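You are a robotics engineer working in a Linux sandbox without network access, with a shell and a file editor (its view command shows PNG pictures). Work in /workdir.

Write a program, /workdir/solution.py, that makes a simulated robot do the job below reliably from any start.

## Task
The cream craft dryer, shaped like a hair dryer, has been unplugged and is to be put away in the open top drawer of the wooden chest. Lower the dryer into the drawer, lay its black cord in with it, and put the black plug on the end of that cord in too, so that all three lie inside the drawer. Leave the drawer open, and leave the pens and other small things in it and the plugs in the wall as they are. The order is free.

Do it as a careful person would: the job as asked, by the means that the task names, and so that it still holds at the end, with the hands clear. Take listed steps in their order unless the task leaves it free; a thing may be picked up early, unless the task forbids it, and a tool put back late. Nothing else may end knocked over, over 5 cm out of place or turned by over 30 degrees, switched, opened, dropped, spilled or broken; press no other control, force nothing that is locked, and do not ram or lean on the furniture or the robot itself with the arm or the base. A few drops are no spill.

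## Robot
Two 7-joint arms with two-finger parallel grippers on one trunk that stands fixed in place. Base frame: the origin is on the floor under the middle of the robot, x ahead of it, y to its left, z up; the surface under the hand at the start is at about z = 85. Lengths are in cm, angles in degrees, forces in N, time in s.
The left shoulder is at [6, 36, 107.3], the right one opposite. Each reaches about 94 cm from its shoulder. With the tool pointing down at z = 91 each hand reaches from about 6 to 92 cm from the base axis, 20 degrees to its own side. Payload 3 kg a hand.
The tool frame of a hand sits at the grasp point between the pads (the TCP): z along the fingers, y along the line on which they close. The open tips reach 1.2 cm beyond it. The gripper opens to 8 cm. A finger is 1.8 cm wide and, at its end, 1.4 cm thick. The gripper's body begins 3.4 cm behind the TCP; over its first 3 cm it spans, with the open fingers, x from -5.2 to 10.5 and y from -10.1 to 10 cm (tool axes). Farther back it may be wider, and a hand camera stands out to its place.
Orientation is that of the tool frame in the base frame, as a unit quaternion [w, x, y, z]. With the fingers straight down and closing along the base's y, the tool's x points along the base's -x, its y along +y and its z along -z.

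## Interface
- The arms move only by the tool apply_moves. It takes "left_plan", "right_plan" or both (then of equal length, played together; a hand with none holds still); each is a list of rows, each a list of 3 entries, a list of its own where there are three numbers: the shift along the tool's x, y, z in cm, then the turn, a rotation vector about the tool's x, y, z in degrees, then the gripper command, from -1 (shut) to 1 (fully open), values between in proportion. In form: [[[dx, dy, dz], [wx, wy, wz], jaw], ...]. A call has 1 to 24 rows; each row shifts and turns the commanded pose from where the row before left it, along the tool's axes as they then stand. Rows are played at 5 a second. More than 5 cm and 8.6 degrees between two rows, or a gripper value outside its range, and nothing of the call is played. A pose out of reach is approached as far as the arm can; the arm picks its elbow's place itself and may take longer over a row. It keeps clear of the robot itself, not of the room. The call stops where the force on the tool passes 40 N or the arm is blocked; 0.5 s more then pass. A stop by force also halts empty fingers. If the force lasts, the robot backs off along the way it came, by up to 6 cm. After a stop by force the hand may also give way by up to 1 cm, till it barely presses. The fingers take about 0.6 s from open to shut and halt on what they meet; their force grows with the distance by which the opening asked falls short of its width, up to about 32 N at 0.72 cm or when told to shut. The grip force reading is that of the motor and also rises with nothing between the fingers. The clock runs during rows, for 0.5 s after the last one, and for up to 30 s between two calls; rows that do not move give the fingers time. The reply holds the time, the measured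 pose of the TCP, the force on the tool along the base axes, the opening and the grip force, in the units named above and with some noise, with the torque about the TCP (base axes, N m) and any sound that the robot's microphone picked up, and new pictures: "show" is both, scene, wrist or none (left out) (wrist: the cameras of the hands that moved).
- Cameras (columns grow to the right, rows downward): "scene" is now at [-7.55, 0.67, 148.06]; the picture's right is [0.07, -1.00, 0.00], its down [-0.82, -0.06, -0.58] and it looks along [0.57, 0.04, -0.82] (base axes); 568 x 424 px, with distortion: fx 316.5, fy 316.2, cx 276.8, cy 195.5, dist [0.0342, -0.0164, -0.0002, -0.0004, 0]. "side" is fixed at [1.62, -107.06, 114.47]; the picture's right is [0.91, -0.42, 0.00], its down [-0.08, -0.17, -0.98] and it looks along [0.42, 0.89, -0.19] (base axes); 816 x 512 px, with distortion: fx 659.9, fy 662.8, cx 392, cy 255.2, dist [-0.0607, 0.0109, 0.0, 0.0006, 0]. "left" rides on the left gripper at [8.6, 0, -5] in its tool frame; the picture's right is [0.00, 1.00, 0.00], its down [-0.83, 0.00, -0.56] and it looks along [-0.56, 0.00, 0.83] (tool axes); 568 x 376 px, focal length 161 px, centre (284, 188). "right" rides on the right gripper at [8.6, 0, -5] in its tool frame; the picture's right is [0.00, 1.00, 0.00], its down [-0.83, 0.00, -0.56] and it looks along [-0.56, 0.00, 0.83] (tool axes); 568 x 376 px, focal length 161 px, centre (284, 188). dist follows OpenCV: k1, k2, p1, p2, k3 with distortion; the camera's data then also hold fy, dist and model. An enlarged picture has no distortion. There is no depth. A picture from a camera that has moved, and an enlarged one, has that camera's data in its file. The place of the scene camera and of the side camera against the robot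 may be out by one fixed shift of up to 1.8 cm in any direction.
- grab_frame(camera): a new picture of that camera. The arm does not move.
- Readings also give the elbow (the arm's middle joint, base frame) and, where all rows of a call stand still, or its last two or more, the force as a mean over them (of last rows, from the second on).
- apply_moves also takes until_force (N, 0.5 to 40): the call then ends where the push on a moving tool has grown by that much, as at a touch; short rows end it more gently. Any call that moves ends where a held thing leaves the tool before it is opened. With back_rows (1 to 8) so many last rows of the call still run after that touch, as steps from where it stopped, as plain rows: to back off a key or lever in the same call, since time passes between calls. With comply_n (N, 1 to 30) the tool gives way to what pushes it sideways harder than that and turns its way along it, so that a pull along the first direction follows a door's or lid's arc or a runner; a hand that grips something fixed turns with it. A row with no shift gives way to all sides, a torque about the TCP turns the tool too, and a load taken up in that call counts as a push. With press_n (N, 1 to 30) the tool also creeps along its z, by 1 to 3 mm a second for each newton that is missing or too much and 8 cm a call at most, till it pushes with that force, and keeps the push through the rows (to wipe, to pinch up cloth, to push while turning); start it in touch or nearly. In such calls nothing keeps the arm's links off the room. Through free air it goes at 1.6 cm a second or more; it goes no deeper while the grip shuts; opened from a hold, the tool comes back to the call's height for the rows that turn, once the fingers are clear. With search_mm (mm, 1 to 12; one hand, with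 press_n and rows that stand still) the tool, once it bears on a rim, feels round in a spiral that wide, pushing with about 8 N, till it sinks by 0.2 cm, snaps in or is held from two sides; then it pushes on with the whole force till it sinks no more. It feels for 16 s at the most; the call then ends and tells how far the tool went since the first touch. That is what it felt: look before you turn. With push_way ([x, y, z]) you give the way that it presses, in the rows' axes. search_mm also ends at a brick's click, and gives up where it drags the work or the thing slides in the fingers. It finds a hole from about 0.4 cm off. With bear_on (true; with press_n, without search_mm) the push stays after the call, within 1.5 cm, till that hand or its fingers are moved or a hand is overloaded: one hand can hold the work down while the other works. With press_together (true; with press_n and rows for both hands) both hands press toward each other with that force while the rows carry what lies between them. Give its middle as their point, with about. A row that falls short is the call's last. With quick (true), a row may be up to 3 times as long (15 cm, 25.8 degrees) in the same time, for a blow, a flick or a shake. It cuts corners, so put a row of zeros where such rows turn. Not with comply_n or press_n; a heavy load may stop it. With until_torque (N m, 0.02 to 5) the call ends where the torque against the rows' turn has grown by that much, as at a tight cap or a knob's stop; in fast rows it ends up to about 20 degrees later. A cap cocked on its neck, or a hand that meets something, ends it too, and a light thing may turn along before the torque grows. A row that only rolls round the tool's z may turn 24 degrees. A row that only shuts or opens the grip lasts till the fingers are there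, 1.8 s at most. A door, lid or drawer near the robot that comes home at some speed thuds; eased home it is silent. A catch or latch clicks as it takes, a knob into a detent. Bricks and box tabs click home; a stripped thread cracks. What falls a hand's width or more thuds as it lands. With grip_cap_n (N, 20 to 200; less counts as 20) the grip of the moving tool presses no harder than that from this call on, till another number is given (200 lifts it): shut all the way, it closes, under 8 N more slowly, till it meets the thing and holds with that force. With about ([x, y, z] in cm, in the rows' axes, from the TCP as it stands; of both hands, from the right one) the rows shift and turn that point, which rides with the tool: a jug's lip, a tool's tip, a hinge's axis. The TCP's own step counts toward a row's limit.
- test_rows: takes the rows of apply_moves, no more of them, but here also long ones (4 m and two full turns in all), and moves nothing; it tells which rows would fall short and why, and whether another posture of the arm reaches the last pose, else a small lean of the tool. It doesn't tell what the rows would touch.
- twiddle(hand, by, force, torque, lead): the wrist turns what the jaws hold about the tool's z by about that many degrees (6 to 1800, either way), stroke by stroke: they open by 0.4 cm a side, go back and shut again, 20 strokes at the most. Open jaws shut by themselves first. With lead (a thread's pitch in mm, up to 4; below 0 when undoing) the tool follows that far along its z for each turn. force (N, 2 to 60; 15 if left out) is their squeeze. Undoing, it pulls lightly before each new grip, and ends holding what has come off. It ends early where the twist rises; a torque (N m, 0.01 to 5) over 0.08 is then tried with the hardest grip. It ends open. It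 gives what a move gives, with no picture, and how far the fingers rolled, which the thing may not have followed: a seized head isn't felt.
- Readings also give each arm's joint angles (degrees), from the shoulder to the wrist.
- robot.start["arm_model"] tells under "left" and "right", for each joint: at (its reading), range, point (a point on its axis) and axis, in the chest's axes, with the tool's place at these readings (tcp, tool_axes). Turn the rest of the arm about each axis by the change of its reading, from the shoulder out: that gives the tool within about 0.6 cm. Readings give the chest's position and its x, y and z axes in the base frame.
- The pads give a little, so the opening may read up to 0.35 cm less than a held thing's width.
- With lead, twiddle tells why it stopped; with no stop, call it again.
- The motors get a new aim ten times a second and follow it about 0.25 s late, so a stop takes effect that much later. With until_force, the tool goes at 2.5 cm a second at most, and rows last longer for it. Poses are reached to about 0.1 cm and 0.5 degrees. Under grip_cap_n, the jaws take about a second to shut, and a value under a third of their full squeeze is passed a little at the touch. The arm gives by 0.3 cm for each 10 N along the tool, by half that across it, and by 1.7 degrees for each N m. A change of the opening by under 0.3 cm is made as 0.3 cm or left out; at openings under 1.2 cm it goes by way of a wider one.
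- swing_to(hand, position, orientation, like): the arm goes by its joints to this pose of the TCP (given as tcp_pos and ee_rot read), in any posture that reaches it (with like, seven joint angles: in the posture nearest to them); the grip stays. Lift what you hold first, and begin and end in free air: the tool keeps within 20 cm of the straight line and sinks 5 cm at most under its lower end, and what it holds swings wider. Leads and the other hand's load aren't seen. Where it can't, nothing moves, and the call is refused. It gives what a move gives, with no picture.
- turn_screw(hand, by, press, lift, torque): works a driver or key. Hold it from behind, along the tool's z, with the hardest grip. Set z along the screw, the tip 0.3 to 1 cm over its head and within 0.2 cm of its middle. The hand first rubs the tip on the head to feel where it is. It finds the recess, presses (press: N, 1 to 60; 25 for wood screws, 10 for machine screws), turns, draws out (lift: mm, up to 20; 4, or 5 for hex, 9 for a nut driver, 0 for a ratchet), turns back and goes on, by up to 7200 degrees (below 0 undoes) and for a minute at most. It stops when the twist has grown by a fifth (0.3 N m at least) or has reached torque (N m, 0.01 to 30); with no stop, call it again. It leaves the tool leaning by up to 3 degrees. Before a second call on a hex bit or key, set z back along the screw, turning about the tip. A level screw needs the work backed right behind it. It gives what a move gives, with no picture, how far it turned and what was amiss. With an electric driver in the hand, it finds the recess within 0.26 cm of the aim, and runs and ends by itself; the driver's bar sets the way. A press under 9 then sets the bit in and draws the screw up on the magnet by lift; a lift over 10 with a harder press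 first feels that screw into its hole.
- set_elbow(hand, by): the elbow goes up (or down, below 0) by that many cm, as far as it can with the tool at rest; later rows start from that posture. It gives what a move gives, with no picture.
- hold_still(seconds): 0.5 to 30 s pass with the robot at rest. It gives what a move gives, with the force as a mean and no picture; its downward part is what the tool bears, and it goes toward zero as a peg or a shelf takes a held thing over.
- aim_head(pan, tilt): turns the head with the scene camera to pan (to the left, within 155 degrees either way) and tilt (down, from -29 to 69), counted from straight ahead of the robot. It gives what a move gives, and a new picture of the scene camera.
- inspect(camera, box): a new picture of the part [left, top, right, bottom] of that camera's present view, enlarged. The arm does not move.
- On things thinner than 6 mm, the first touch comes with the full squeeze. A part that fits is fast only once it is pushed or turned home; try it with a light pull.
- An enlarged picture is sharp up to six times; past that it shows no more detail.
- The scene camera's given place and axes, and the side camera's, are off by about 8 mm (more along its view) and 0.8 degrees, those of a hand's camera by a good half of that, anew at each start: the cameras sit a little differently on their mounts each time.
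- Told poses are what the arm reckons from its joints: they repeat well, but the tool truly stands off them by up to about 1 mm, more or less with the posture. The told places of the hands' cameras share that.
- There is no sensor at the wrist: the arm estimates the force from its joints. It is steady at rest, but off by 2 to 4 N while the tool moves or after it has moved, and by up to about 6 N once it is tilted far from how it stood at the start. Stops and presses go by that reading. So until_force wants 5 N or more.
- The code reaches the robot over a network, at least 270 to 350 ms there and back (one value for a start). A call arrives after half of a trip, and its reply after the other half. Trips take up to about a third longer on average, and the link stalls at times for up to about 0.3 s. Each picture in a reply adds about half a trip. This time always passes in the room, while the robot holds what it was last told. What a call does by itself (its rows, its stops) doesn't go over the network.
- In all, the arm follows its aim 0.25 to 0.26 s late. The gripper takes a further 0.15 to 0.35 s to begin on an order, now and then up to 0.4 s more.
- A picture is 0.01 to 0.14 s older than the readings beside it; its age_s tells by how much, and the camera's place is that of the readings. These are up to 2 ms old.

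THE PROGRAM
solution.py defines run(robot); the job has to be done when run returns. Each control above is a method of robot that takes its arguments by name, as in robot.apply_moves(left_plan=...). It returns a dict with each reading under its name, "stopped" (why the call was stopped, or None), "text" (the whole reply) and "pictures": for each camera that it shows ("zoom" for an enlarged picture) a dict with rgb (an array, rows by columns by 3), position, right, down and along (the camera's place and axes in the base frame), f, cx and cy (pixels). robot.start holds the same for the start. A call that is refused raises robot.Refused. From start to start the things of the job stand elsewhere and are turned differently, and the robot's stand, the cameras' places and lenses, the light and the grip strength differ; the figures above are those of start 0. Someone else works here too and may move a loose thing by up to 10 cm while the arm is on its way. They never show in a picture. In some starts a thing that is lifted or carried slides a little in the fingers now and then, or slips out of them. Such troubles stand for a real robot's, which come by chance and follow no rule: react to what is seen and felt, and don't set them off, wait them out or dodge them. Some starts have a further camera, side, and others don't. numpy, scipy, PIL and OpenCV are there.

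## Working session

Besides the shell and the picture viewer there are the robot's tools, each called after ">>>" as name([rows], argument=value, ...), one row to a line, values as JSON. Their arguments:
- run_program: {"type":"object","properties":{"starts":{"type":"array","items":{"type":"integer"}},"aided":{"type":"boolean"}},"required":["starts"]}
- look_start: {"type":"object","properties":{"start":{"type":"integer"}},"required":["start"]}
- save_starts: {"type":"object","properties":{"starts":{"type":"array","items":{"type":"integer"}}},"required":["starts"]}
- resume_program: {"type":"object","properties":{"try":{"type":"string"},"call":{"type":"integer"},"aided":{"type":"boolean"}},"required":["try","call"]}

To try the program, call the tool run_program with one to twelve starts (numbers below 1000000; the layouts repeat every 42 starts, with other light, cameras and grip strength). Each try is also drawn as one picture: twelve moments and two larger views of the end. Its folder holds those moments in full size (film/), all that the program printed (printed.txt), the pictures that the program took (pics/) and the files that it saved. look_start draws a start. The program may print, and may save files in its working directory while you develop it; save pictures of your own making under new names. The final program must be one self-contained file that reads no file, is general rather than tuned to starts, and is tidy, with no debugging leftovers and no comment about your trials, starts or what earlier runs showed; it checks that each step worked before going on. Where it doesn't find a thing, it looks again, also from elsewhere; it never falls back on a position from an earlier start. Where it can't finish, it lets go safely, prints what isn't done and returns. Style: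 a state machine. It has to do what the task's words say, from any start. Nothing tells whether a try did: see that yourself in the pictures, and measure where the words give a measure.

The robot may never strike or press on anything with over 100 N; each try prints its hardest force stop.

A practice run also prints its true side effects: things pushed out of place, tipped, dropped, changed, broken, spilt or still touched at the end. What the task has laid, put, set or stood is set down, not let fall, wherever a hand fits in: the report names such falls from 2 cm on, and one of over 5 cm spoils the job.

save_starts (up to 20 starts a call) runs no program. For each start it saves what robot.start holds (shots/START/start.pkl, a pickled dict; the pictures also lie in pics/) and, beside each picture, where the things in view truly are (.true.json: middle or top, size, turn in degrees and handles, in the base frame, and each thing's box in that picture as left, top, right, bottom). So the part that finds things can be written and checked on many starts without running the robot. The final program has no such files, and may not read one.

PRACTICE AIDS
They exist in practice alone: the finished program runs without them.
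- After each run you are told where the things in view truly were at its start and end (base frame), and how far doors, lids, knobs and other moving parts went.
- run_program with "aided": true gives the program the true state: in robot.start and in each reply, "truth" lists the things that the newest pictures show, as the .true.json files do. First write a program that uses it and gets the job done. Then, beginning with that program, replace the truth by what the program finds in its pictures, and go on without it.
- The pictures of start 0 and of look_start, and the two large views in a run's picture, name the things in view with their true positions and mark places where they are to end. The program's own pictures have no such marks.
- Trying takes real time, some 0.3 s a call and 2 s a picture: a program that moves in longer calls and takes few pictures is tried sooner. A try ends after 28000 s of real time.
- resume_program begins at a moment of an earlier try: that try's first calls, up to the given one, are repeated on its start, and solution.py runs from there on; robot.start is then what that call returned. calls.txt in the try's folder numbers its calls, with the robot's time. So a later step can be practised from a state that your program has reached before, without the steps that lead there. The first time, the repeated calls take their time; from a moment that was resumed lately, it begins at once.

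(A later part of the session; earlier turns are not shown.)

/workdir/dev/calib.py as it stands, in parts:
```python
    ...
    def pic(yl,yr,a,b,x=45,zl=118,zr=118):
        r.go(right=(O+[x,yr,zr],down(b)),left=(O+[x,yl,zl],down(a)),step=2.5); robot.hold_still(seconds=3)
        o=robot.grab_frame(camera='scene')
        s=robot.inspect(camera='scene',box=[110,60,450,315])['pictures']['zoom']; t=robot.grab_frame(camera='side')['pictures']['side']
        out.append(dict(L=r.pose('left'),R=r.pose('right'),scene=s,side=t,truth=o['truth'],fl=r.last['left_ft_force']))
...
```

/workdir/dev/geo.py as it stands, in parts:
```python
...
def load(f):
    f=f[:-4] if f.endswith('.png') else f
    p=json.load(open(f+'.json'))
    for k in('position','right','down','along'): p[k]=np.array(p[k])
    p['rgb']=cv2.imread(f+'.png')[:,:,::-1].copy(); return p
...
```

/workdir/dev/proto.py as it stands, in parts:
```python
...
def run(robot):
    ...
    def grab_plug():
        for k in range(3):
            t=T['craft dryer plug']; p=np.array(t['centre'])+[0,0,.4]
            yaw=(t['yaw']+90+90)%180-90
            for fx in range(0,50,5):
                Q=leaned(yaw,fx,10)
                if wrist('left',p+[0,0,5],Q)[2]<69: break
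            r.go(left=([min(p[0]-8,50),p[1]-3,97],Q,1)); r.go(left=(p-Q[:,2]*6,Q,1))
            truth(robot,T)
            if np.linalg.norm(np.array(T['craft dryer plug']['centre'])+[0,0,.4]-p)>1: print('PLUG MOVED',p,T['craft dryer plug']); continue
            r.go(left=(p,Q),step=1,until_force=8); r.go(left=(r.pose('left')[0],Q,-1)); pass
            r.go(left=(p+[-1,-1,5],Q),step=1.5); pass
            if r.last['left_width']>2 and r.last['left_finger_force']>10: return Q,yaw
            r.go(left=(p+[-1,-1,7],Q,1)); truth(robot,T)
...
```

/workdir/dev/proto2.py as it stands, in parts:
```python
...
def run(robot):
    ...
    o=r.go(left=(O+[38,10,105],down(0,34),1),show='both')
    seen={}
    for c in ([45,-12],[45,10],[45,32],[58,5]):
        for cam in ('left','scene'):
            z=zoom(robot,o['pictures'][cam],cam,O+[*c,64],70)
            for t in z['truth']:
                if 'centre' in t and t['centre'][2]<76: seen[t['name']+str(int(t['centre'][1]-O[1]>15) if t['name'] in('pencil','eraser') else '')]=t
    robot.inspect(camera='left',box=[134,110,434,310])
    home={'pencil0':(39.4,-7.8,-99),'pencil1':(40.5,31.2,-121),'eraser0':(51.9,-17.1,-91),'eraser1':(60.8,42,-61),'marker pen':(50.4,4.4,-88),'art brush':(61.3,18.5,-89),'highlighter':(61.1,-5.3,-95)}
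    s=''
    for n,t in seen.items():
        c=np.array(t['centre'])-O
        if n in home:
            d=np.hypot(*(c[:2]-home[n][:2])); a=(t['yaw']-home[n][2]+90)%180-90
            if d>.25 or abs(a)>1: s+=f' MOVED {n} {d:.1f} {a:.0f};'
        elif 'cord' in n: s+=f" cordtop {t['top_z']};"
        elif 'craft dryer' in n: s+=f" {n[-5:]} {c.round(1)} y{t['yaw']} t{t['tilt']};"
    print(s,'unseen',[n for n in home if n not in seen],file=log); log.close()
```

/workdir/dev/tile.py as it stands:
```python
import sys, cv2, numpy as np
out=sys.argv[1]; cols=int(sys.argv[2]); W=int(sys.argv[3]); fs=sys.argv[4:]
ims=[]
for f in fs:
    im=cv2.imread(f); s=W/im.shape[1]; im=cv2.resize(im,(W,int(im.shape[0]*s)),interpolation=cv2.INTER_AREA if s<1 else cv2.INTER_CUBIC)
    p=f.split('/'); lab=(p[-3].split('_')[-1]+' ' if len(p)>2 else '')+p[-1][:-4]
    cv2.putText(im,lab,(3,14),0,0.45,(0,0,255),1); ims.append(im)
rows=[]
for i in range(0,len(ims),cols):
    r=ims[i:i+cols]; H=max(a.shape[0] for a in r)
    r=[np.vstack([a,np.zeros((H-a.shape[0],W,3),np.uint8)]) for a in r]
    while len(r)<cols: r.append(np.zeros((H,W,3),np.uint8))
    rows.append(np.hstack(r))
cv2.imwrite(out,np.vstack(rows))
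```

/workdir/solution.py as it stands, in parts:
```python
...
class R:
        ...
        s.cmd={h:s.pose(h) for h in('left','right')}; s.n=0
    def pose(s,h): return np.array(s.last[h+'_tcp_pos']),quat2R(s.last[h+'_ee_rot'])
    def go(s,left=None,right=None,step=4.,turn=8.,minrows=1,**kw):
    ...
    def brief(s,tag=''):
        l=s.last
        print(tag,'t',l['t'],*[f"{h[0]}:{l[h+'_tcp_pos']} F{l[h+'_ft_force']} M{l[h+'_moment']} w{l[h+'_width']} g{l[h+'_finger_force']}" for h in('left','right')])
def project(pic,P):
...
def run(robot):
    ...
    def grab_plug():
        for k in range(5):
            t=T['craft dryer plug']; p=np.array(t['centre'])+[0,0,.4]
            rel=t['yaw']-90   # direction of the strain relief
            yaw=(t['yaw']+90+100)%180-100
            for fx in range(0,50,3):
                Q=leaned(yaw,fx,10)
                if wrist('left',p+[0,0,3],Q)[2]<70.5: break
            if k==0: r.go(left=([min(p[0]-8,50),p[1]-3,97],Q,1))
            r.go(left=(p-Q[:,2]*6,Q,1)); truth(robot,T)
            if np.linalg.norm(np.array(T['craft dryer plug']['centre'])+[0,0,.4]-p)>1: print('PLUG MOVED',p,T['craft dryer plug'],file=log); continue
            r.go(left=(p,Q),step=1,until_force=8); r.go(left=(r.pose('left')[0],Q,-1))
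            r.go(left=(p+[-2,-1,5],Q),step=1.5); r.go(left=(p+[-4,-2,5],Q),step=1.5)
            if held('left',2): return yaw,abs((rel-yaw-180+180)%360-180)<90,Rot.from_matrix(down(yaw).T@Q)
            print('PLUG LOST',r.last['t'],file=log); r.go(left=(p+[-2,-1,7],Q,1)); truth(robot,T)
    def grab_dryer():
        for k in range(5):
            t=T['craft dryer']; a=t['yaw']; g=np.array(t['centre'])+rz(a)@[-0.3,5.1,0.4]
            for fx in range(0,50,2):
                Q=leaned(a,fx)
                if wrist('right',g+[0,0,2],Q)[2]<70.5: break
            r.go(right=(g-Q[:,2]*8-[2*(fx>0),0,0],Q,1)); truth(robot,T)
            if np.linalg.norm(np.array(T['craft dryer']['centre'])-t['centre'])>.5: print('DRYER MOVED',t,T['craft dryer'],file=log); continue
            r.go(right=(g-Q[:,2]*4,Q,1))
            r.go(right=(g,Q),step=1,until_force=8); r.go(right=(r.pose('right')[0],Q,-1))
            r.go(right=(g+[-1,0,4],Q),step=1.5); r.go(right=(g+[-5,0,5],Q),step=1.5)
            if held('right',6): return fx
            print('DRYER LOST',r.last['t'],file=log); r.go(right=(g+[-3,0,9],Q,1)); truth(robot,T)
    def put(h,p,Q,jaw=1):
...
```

```bash
cd /workdir; cat > dev/ortho.py <<'E'
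import pickle, json, glob, sys, numpy as np, cv2
def things(s):
    T={}
    for f in glob.glob(f'shots/{s}/pics/*.true.json'):
        for t in json.load(open(f))['things']: T[t['name']]=t
    return T
def proj(pic,P):
    d=np.asarray(P,float)-pic['position']; z=d@pic['along']; x=d@pic['right']/z; y=d@pic['down']/z
    k=pic.get('dist')
    if k is not None:
        r=x*x+y*y; g=1+k[0]*r+k[1]*r*r+k[4]*r**3
        x,y=x*g+2*k[2]*x*y+k[3]*(r+2*x*x),y*g+k[2]*(r+2*y*y)+2*k[3]*x*y
    return np.stack([pic['cx']+pic['f']*x,pic['cy']+pic.get('fy',pic['f'])*y],-1)
def ortho(pic,z,x0,x1,y0,y1,s):
    X,Y=np.meshgrid(np.arange(x1,x0,-1/s),np.arange(y1,y0,-1/s),indexing='ij')
    uv=proj(pic,np.stack([X,Y,X*0+z],-1)).astype(np.float32)
    return cv2.remap(pic['rgb'],uv[...,0],uv[...,1],cv2.INTER_CUBIC)
if __name__=='__main__':
    ims=[]
    for s in eval(sys.argv[1]):
        d=pickle.load(open(f'shots/{s}/start.pkl','rb')); T=things(s)
        O=np.array(T['top craft chest drawer inside']['top'])-[49.2,10,63.6]
        im=ortho(d['pictures']['scene'],86.5,O[0]+35,O[0]+105,O[1]-40,O[1]+50,3.7)[:,:,::-1].copy()
        p=T.get('craft dryer plug')
        if p:
            c=np.array(p['centre'])-O; u=np.array([50-c[1],105-c[0]])*3.7; a=np.radians(p['yaw']-90)
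            cv2.arrowedLine(im,tuple(u.astype(int)),tuple((u-np.array([np.sin(a),np.cos(a)])*25).astype(int)),(0,0,255),1)
            cv2.putText(im,f"{s} y{p['yaw']:.0f} t{p['tilt']} top{T.get('craft dryer cord',{}).get('top_z')}",(3,250),0,.5,(0,0,255),1)
        else: cv2.putText(im,f"{s}",(3,250),0,.5,(0,0,255),1)
        ims.append(im)
    cols=5
    while len(ims)%cols: ims.append(ims[0]*0)
    cv2.imwrite(sys.argv[2],np.vstack([np.hstack(ims[i:i+cols]) for i in range(0,len(ims),cols)]))
E
python3 dev/ortho.py "range(20)" dev/A.png; python3 dev/ortho.py "range(20,40)" dev/B.png
```

```text
(no output)
```

View /workdir/dev/A.png

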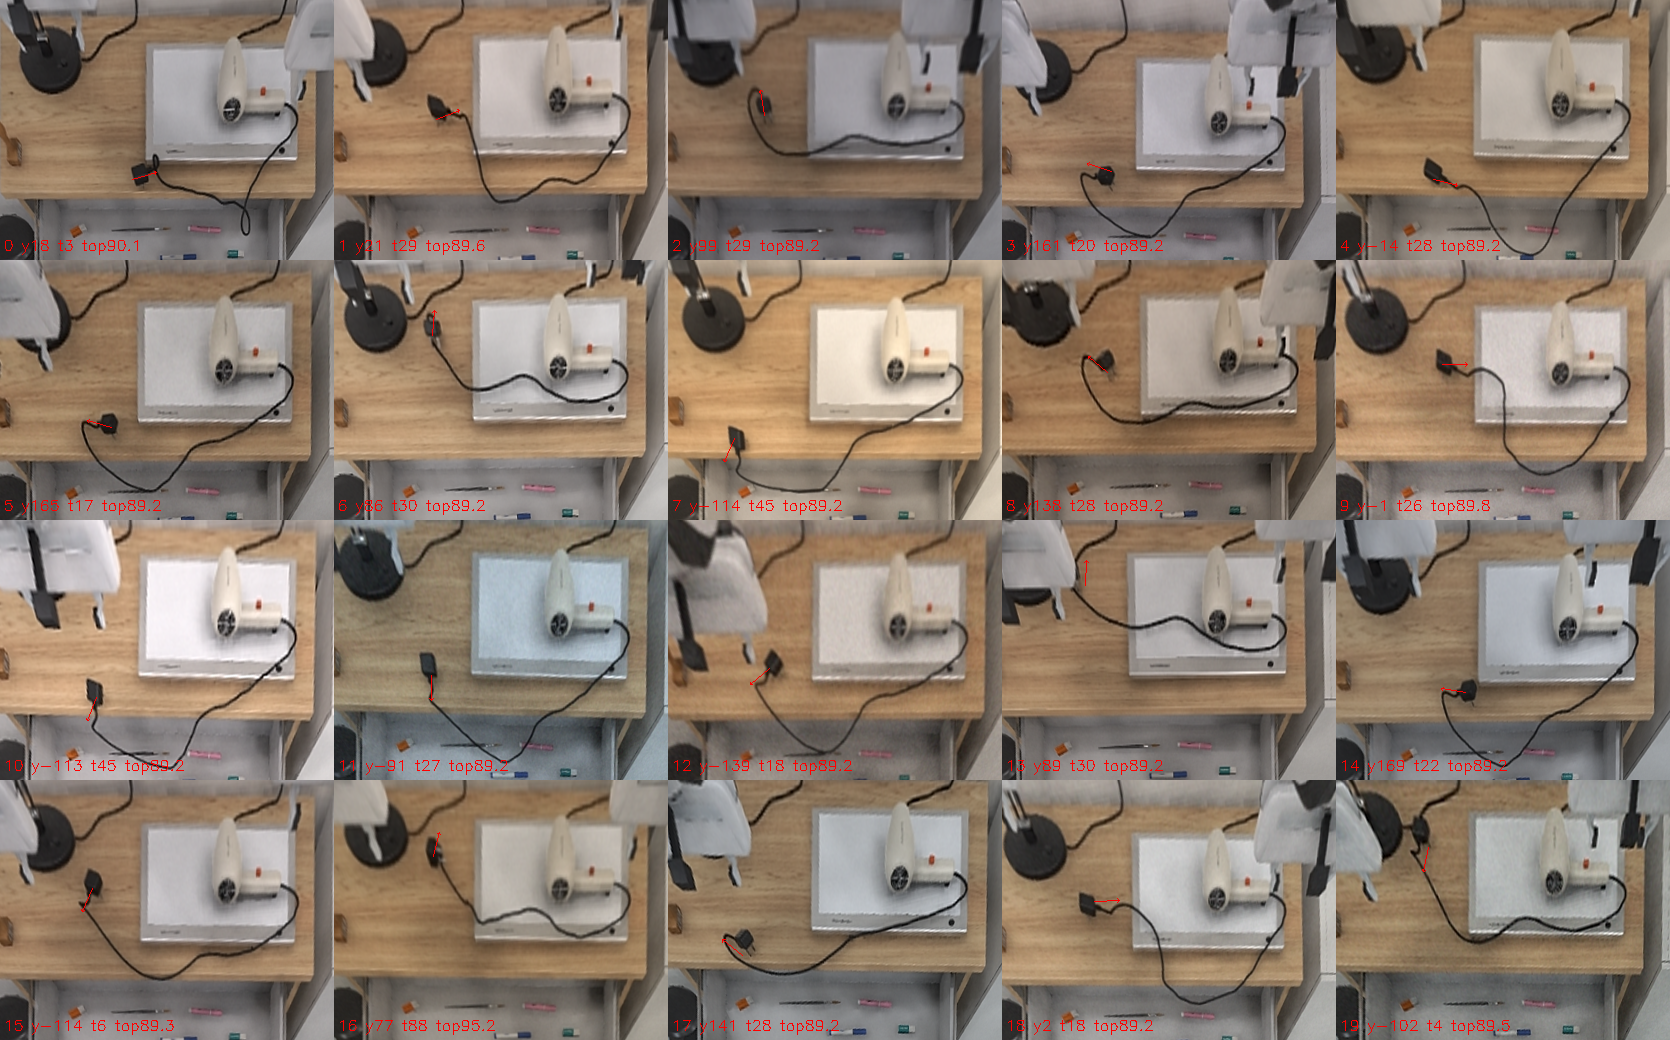

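View /workdir/dev/B.png

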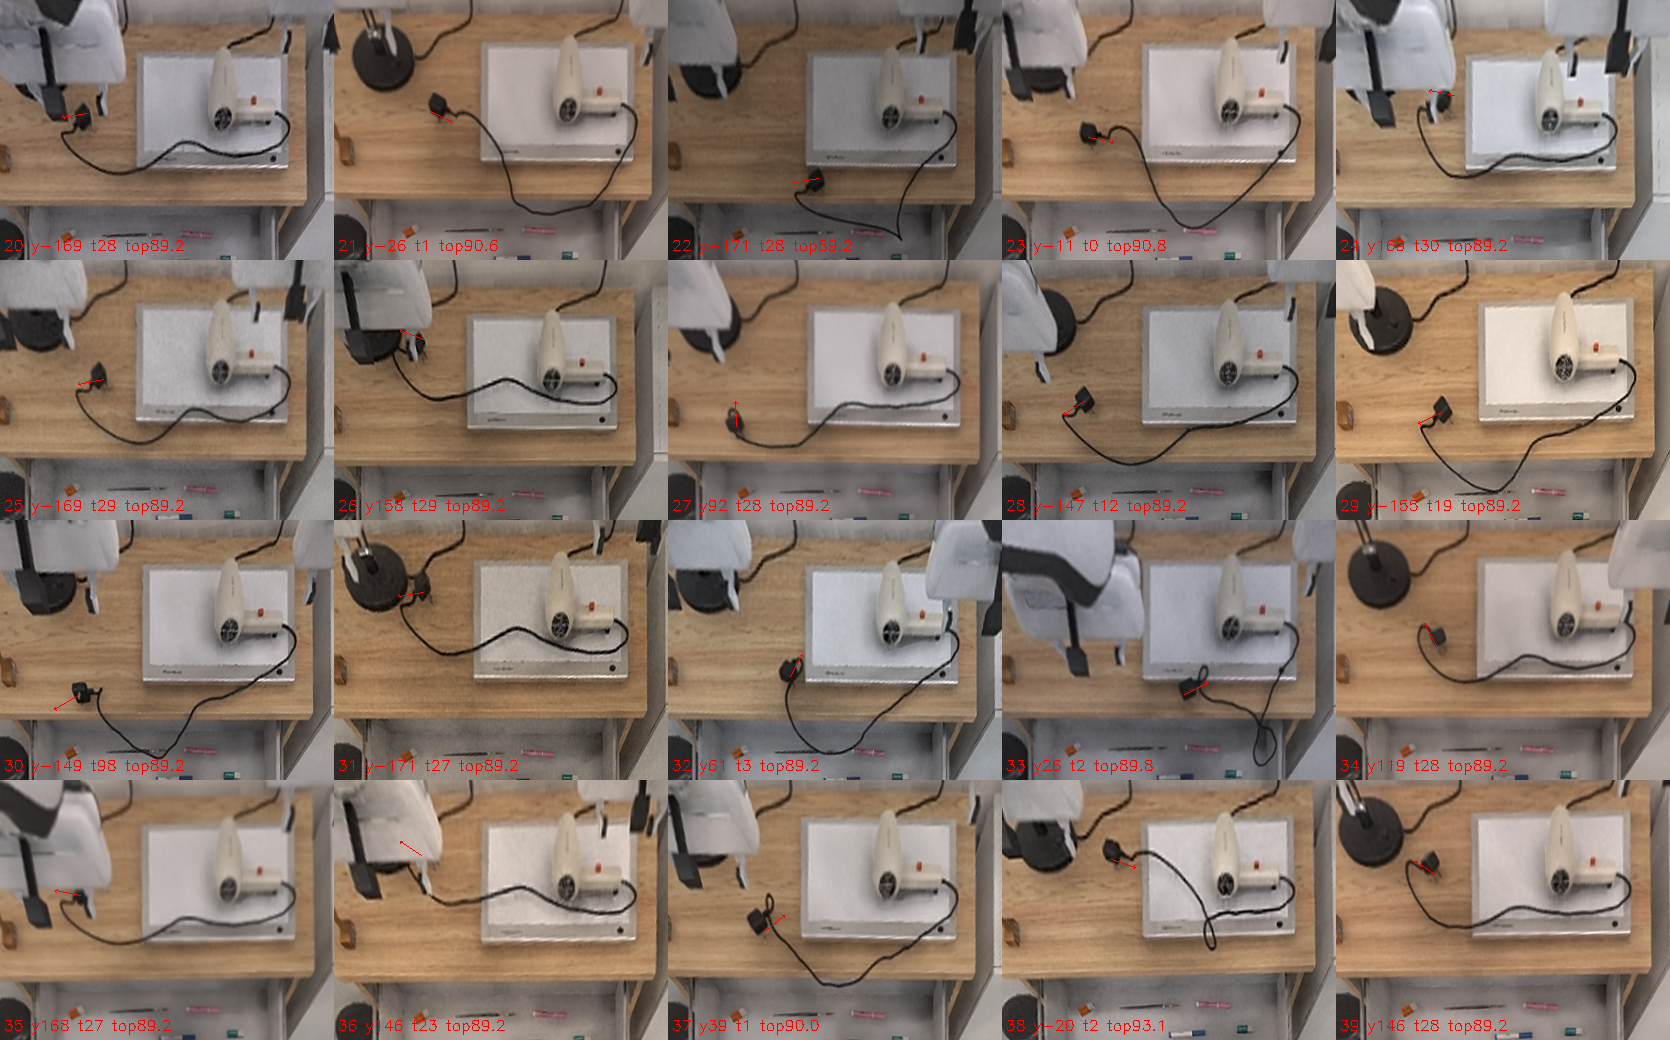

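```bash
cd /workdir; cat > dev/b2.py <<'E'
import numpy as np, cv2, pickle, os, time
from scipy.spatial.transform import Rotation as Rot
def unit(v): v=np.asarray(v,float); return v/np.linalg.norm(v)
rz=lambda a: Rot.from_euler('z',a,degrees=True).as_matrix()
def axes(P):
    return Rot.from_rotvec(np.radians([P[5],-P[4],0])).as_matrix()@rz(P[3])@np.diag([-1.,1,-1])
def pose(p,yaw=0,fx=0,fy=0): return np.array([*p,yaw,fx,fy],float)
def wrist(h,P):
    p=P[:3]; S=np.array([6,36 if h=='left' else -36,107.3]); z=axes(P)[:,2]; a=p-S
    for i in range(6):
        u=unit(a-(a@z)*z); W=p-20.7*z-8.8*u; d=np.linalg.norm(W-S); e=(W-S)/d
        up=unit(np.array([0,0,1.])-e[2]*e); dd=min(d,71.9); t=(32.66**2-39.28**2+dd*dd)/2/dd
        E=S+t*e+np.sqrt(max(32.66**2-t*t,0))*up; f=unit(W-E); n=unit(up-(up@f)*f); a=f*np.cos(.2116)-n*np.sin(.2116)
    return d
def project(pic,P):
    d=np.asarray(P,float)-pic['position']; z=d@pic['along']
    return np.stack([pic['cx']+pic['f']*(d@pic['right'])/z,pic['cy']+pic.get('fy',pic['f'])*(d@pic['down'])/z],-1)
def zoom(robot,pic,cam,c,w):
    u,v=project(pic,c); H,W=pic['rgb'].shape[:2]
    return robot.inspect(camera=cam,box=[max(0,int(u-w)),max(0,int(v-w*.66)),min(W,int(u+w)),min(H,int(v+w*.66))])
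class R:
    def __init__(s,robot):
        s.r=robot; s.last=robot.start; s.jaw={h:(1. if robot.start[h+'_finger_force']<8 else -1.) for h in('left','right')}
    def Q(s,h): q=s.last[h+'_ee_rot']; return Rot.from_quat([*q[1:],q[0]]).as_matrix()
    def pose(s,h):
        Q=s.Q(h); z=Q[:,2]; ax=np.cross([0,0,-1.],z); n=np.linalg.norm(ax)
        w=ax/max(n,1e-9)*np.arctan2(n,-z[2]); M=Rot.from_rotvec(-w).as_matrix()@Q
        lo=-250 if h=='left' else -120
        yaw=(np.degrees(np.arctan2(-M[1,0],-M[0,0]))-lo)%360+lo
        return pose(s.last[h+'_tcp_pos'],yaw,-np.degrees(w[1]),np.degrees(w[0]))
    def go(s,left=None,right=None,step=4.,turn=8.,jaw=None,**kw):
        T={h:np.vstack([s.pose(h),np.atleast_2d(t)]) for h,t in(('left',left),('right',right)) if t is not None}
        m=len(next(iter(T.values())))
        D={h:[] for h in T}
        for k in range(1,m):
            n=max(1,*[int(np.ceil(max(np.linalg.norm((t[k]-t[k-1])[:3])/step,np.linalg.norm((t[k]-t[k-1])[3:])/turn))) for t in T.values()])
            for h,t in T.items(): D[h]+=list(np.linspace(t[k-1],t[k],n+1)[1:])
        n=len(D[h])
        if jaw is not None:
            for h in T: s.jaw[h]=jaw
        for i in range(0,n,24):
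            plans={}
            for h in T:
                if i==0: D[h+'0']=(np.array(s.last[h+'_tcp_pos']),s.Q(h))
                p,Q=D[h+'0']; rows=[]
                for P in D[h][i:i+24]:
                    A=axes(P); rows.append([(Q.T@(P[:3]-p)).tolist(),Rot.from_matrix(Q.T@A).as_rotvec(degrees=True).tolist(),s.jaw[h]]); p,Q=P[:3],A
                plans[h+'_plan']=rows; D[h+'0']=(p,Q)
            s.last=s.r.apply_moves(**plans,**kw)
            if s.last['stopped']:
                if 'as was asked' not in s.last['stopped']: say('STOPPED',s.last['t'],s.last['stopped'][:110])
                break
        else:
            for h,t in T.items():
                e=s.pose(h)-t[-1]
                if np.linalg.norm(e[:3])>.6 or np.linalg.norm(e[3:])>3: say('SHORT',h,t[-1].round(),e.round(1))
        return s.last
LOG=open('log.txt','w')
def say(*a): print(*a,file=LOG); LOG.flush()
def P6(p): return np.array([*p,0,0,0],float)
def setup(robot):
    global r,T,O,O6,side
    r=R(robot); T={}
    if os.path.exists('/tmp/x'): pass
    for t in robot.start.get('truth',[]): T[t['name']]=t
    truth(robot); side=robot.grab_frame(camera='side')['pictures']['side']
    O=np.array(T['top craft chest drawer inside']['top'])-[49.2,10,63.6]; O6=P6(O)
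def truth(robot):
    o=robot.grab_frame(camera='scene')
    for t in o['truth']: T[t['name']]=t
    return o
def held(h,w): return r.last[h+'_width']>w and r.last[h+'_finger_force']>10
def back(P,d): return P-P6(axes(P)[:,2]*d)
def grab_plug(robot,wrap=20):
    for k in range(5):
        t=T['craft dryer plug']; p=np.array(t['centre'])+[0,0,.4]
        psi=(t['yaw']-wrap)%360+wrap-360
        yaw=np.clip(psi+90,-222,80)
        for fx in range(0,50,3):
            G=pose(p,yaw,fx,10)
            if wrist('left',G+P6([0,0,3]))<70.5: break
        if k==0: r.go(left=pose([min(p[0]-8,50),p[1]-3,99],yaw,fx,10),jaw=1)
        r.go(left=back(G,6),jaw=1); truth(robot)
        if np.linalg.norm(np.array(T['craft dryer plug']['centre'])+[0,0,.4]-p)>1: say('PLUG MOVED',p,T['craft dryer plug']); continue
        r.go(left=G,step=1,until_force=8); r.go(left=r.pose('left'),jaw=-1)
        r.go(left=G+P6([-2,-1,5]),step=1.5); r.go(left=G+P6([-4,-2,5]),step=1.5)
        if held('left',2): say('plug',(p-O).round(),psi,t['tilt'],'hand',G[3:],r.last['left_width']); return G
        say('PLUG LOST',r.last['t']); r.go(left=G+P6([-2,-1,7]),jaw=1); truth(robot)
def grab_dryer(robot):
    for k in range(5):
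        t=T['craft dryer']; a=t['yaw']; g=np.array(t['centre'])+rz(a)@[-0.3,5.1,0.4]
        for fx in range(0,50,2):
            G=pose(g,a+180,fx)
            if wrist('right',G+P6([0,0,2]))<70.5: break
        if k==0: r.go(right=pose([55,g[1]-8,106],a+180,fx),jaw=1)
        r.go(right=back(G,8)-P6([2*(fx>0),0,0]),jaw=1); truth(robot)
        if np.linalg.norm(np.array(T['craft dryer']['centre'])-t['centre'])>.5: say('DRYER MOVED',t,T['craft dryer']); continue
        r.go(right=back(G,4)); r.go(right=G,step=1,until_force=8); r.go(right=r.pose('right'),jaw=-1)
        r.go(right=G+P6([-1,0,4]),step=1.5); r.go(right=G+P6([-5,0,5]),step=1.5)
        if held('right',6): say('dryer',(g-O).round(1),G[3:]); return G
        say('DRYER LOST',r.last['t']); r.go(right=G+P6([-3,0,9]),jaw=1); truth(robot)
HOME={'pencil0':(39.4,-7.8,-99),'pencil1':(40.5,31.2,-121),'eraser0':(51.9,-17.1,-91),'eraser1':(60.8,42,-61),'marker pen':(50.4,4.4,-88),'art brush':(61.3,18.5,-89),'highlighter':(61.1,-5.3,-95)}
def report(tag,*replies):
    seen={}
    for z in replies:
        for t in z['truth']:
            if 'centre' in t and (t['centre'][2]<76 or 'craft' in t['name']): seen[t['name']+(str(int(t['centre'][1]-O[1]>15)) if t['name'] in('pencil','eraser') else '')]=t
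    s=''
    for n,t in seen.items():
        c=np.array(t['centre'])-O
        if n in HOME:
            d=np.hypot(*(c[:2]-HOME[n][:2])); a=(t['yaw']-HOME[n][2]+90)%180-90
            if d>.25 or abs(a)>1: s+=f' MOVED {n} {d:.1f} {a:.0f};'
        elif 'cord' in n: s+=f" cordtop {t['top_z']};"
        elif 'craft dryer' in n: s+=f" {n[-5:]} {c.round(1)} y{t['yaw']} t{t['tilt']};"
    say(tag,s,'unseen',[n for n in list(HOME)[:2] if n not in seen])
E
cat > dev/y1.py <<'E'
def run(robot):
    setup(robot)
    def snap(): zoom(robot,side,'side',O+[45,10,88],260)
    def L(x,y,z,a=-90): return pose([x,y,z],a)+O6
    r.go(right=pose([45,-35,108]))
    G=grab_plug(robot)
    r.go(left=[L(50,24,97,G[3]),L(48,26,98,-90)],step=2.5)
    D=grab_dryer(robot); rest=-max(0,D[4]-14)
    r.go(right=[L(62,-10,100,180),L(44,-11,100,90),L(43.5,-11,92,10)],left=[L(45,32,104),L(38,42,115),L(35,48,128)],step=2.5); snap()
    r.go(right=pose([43.5,-11,71],8,rest)+O6,left=L(34,46,124),step=2.5); snap()
    r.go(right=pose([43.5,-11,66.9],8,rest)+O6,step=.5,until_force=6); say(r.pose('right')-O6)
    r.go(right=r.pose('right'),jaw=1); r.go(right=r.pose('right')+P6([0,0,30])); snap()
    V=pose([36,-4,100],-90,0,-8)+O6
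    V=pose([40,-8,100],90,0,0)+O6
    r.go(right=V)
    paths=[[L(33,50,112),L(42,50,98),L(48,42,88),L(45,30,78),L(43.5,21,68)],
           [L(32,52,108),L(40,56,94),L(48,46,88),L(44,34,76),L(43.5,24,68)],
           [L(36,46,105),L(43,38,88),L(43.5,22,68)]]
    for i,p in enumerate(paths):
        r.go(left=p,step=2.5); snap(); o=robot.grab_frame(camera='right'); zoom(robot,o['pictures']['right'],'right',O+[42,22,64],130); report(i,o,truth(robot))
        r.go(left=p[::-1][1:]+[L(34,46,124)],step=3)
E
cat dev/b2.py dev/y1.py > solution.py
```

```text
(no output)
```

>>> run_program(starts=[21], aided=true)

```text
start 21: the program ran to its end; ended at 99 s after 52 calls; force stops 4, the hardest at 46 N; side effects: dryer plug is still touched; picture: runs/012_start21/film.png
truly, at the start (base frame, cm): craft dryer middle [77.5, -15.1, 90.9], turned 0.0 degrees; top craft chest drawer inside top [49.2, 10.0, 63.6], turned -90.0 degrees; craft dryer cord middle [60.5, -7.2, 87.1]; craft dryer plug middle [74.8, 24.0, 87.1], turned -26.0 degrees; light box power button middle [63.8, -24.5, 87.2], slid to -0.0 (shut 0.0, open 0.2); dryer switch middle [73.8, -17.8, 91.5], slid to 0.0 (shut 0.0, open 1.4); light box middle [77.8, -8.0, 86.1], turned -90.0 degrees; rubber stamp middle [65.0, 50.0, 88.9], turned 0.0 degrees; desk lamp middle [80.9, 40.0, 107.8], turned -90.0 degrees; desk fan vanes middle [81.1, -59.0, 111.5], turned to 0.0 degrees (shut 0.0, open 180.0); desk fan speed dial middle [78.3, -59.0, 89.7], turned to 0.0 degrees (shut 0.0, open 120.0)
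truly, at the end (base frame, cm): craft dryer middle [40.8, -4.9, 67.9], turned -152.0 degrees; top craft chest drawer inside top [49.2, 10.0, 63.6], turned -90.0 degrees; craft dryer cord middle [35.2, 32.3, 94.6]; craft dryer plug middle [34.0, 46.1, 123.6], turned -180.0 degrees; light box power button middle [63.8, -24.5, 87.2], slid to -0.0 (shut 0.0, open 0.2); dryer switch middle [42.9, -0.9, 68.9], slid to 0.0 (shut 0.0, open 1.4); pencil middle [39.4, -7.8, 63.9], turned -99.0 degrees; top craft chest drawer middle [42.5, 10.0, 68.1], slid to 30.0 (shut 0.0, open 39.3); eraser middle [51.9, -17.1, 64.1], turned -91.0 degrees; marker pen middle [50.4, 4.4, 64.5], turned -88.0 degrees; light box middle [77.8, -8.0, 86.1], turned -90.0 degrees; highlighter middle [61.1, -5.3, 64.4], turned -95.0 degrees
truly, parts that move: light box power button slides from 0 (shut) to 2 (open) mm: -0 at the start, -0 to -0 on the way, -0 at the end; dryer switch slides from 0 (shut) to 14 (open) mm: 0 at the start, 0 to 0 on the way, 0 at the end; desk fan vanes turns from 0 (shut) to 180 (open) degrees: 0 at the start, 0 to 0 on the way, 0 at the end; desk fan speed dial turns from 0 (shut) to 120 (open) degrees: 0 at the start, 0 to 0 on the way, 0 at the end; top craft chest drawer slides from 0 (shut) to 393 (open) mm: 300 at the start, 300 to 300 on the way, 300 at the end; desk lamp switch slides from 0 (shut) to 2 (open) mm: -0 at the start, -0 to -0 on the way, -0 at the end; middle craft chest drawer slides from 0 (shut) to 393 (open) mm: 0 at the start, 0 to 0 on the way, 0 at the end
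```

```bash
cd /workdir; cat runs/012_start21/log.txt; python3 dev/tile.py dev/t.png 3 520 runs/012_start21/pics/*zoom.png
```

```text
plug [75. 24. 88.] -26.0 1 hand [64.  0. 10.] 3.6
DRYER MOVED {'name': 'craft dryer', 'centre': [77.5, -15.1, 90.9], 'size': [15.0, 17.7, 7.4], 'yaw': 0.0, 'tilt': 0, 'foot_top_z': [87.2, 94.6]} {'name': 'craft dryer', 'centre': [76.8, -15.1, 90.9], 'size': [15.0, 17.7, 7.4], 'yaw': -8.0, 'tilt': 0, 'foot_top_z': [87.2, 94.6]}
dryer [ 77.2 -10.   91.3] [172.   0.   0.]
[ 43.43       -10.98        67.68         7.68149414   0.21326378
   0.2439591 ]
STOPPED 68.5 stopped in row 24 (left hand): the force on the tool passed its limit at 40 N (the readings are from after the
0  dryer [40.5 -4.7 67.2] y-152.0 t0; cordtop 83.4;  plug [46.3 33.8 81.1] y-179.0 t7; unseen []
STOPPED 71.8 stopped in row 2 (left hand): the force on the tool passed its limit at 40 N (the readings are from after the 
STOPPED 80.1 stopped in row 10 (left hand): the force on the tool passed its limit at 40 N (the readings are from after the
1  dryer [40.5 -4.7 67.2] y-151.0 t0; cordtop 83.3;  plug [46.  39.4 81.2] y-179.0 t8; unseen []
STOPPED 83.3 stopped in row 3 (left hand): the force on the tool passed its limit at 46 N (the readings are from after the 
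2  dryer [40.4 -4.7 67.2] y-151.0 t0; cordtop 70.6;  plug [43.5 22.  67.5] y-180.0 t8; unseen []
```

View /workdir/dev/t.png

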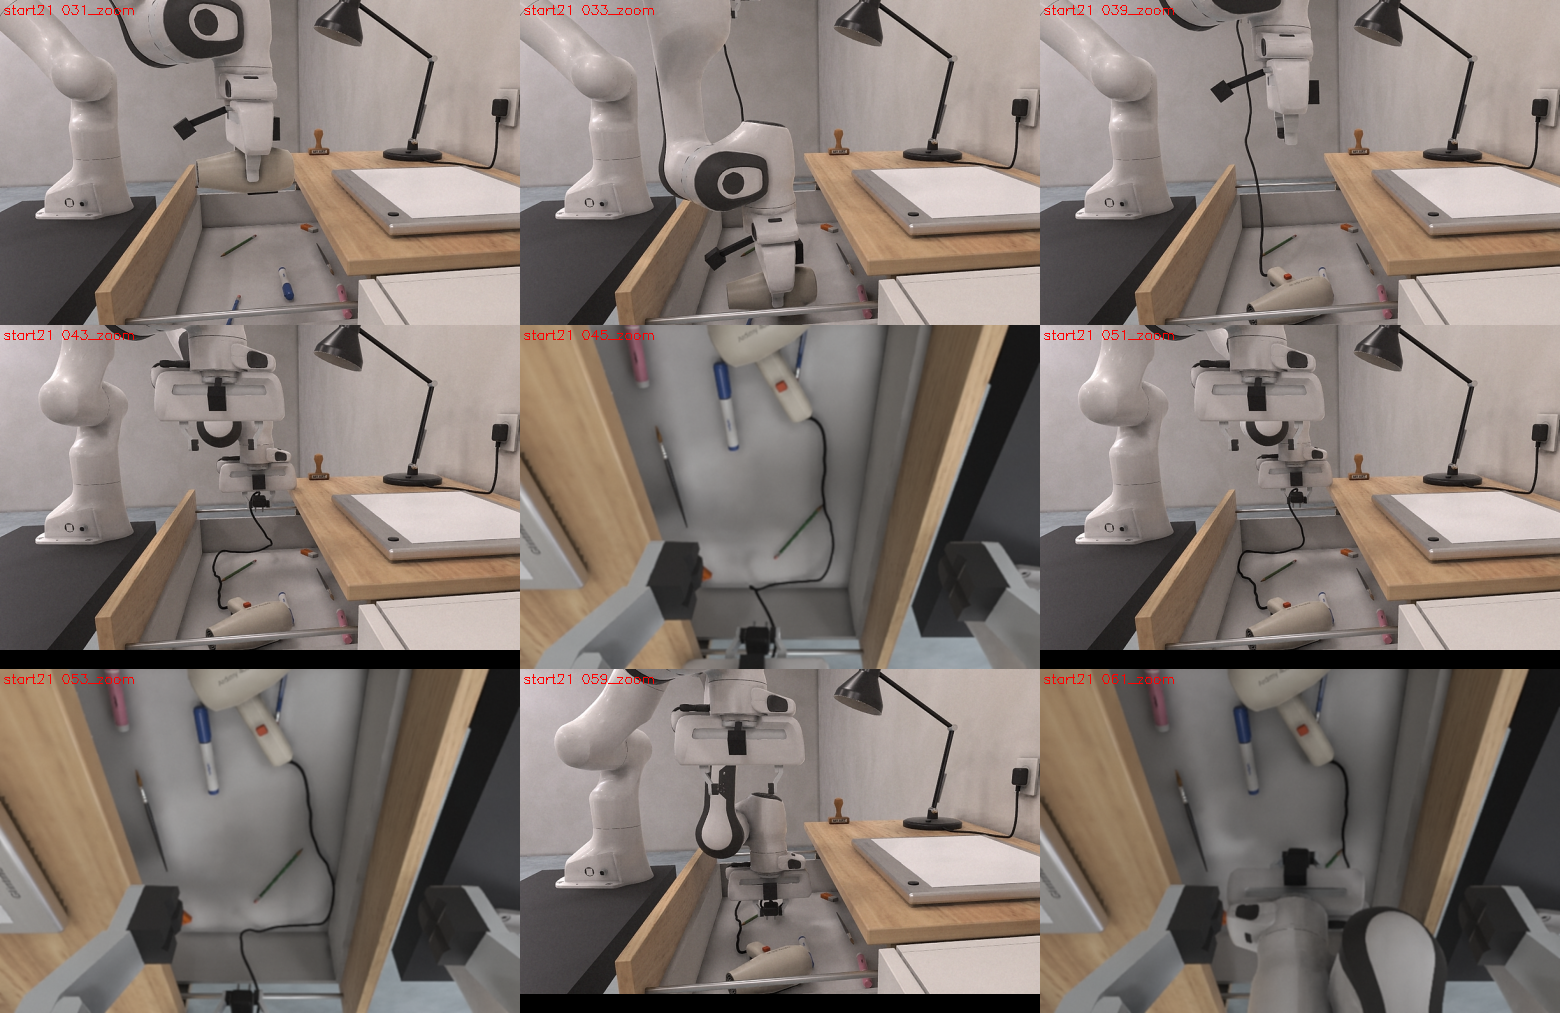

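```bash
cd /workdir; cat > dev/y2.py <<'E'
def run(robot):
    setup(robot)
    def snap(): zoom(robot,side,'side',O+[45,10,88],260)
    def L(x,y,z,a=-90,fx=0): return pose([x,y,z],a,fx)+O6
    r.go(right=pose([45,-35,108]))
    G=grab_plug(robot)
    r.go(left=[L(59,24,92,G[3]),L(59,24,92,-90)],step=2.5)
    D=grab_dryer(robot); rest=-max(0,D[4]-14)
    r.go(right=[L(58,-10,97,180),L(52,-11,97,90),L(46,-11,96,20)],left=[L(52,28,98),L(42,40,108),L(36,48,124)],step=2.5)
    r.go(right=[L(43.5,-12,90,15,rest),L(43.5,-12,71,15,rest)],left=[L(35,47,124),L(34,44,119)],step=2.5)
    r.go(right=L(43.5,-12,66.9,15,rest),step=.5,until_force=6)
    r.go(right=r.pose('right'),jaw=1); r.go(right=[r.pose('right')+P6([0,0,30]),pose([35,-35,105])]); snap()
    r.go(left=[L(34,48,108),L(40,48,96),L(43,40,86),L(43.5,31,76),L(43.5,23,69)],step=2.5)
    r.go(left=L(43.5,22,65.2),step=.5,until_force=6); say('put',(r.pose('left')-O6).round(1))
    r.go(left=r.pose('left'),jaw=.5); r.go(left=[r.pose('left')+P6([0,0,25]),L(38,18,105,0,-34)]); snap()
    o=robot.grab_frame(camera='left'); zoom(robot,o['pictures']['left'],'left',O+[44,14,64],170)
    r.go(left=L(30,55,105)); report('end',o,truth(robot))
E
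cat dev/b2.py dev/y2.py > solution.py
cat > dev/sum.sh <<'E'
#!/bin/bash
# summary of a run number: logs, and the last N zooms of each start
cd /workdir; N=${2:-2}; for d in runs/$1_start*; do echo "== $d"; cat $d/log.txt; done
python3 dev/tile.py dev/t.png ${3:-4} ${4:-426} $(for d in runs/$1_start*; do ls $d/pics/*zoom.png | tail -$N; done)
E
```

```text
(no output)
```

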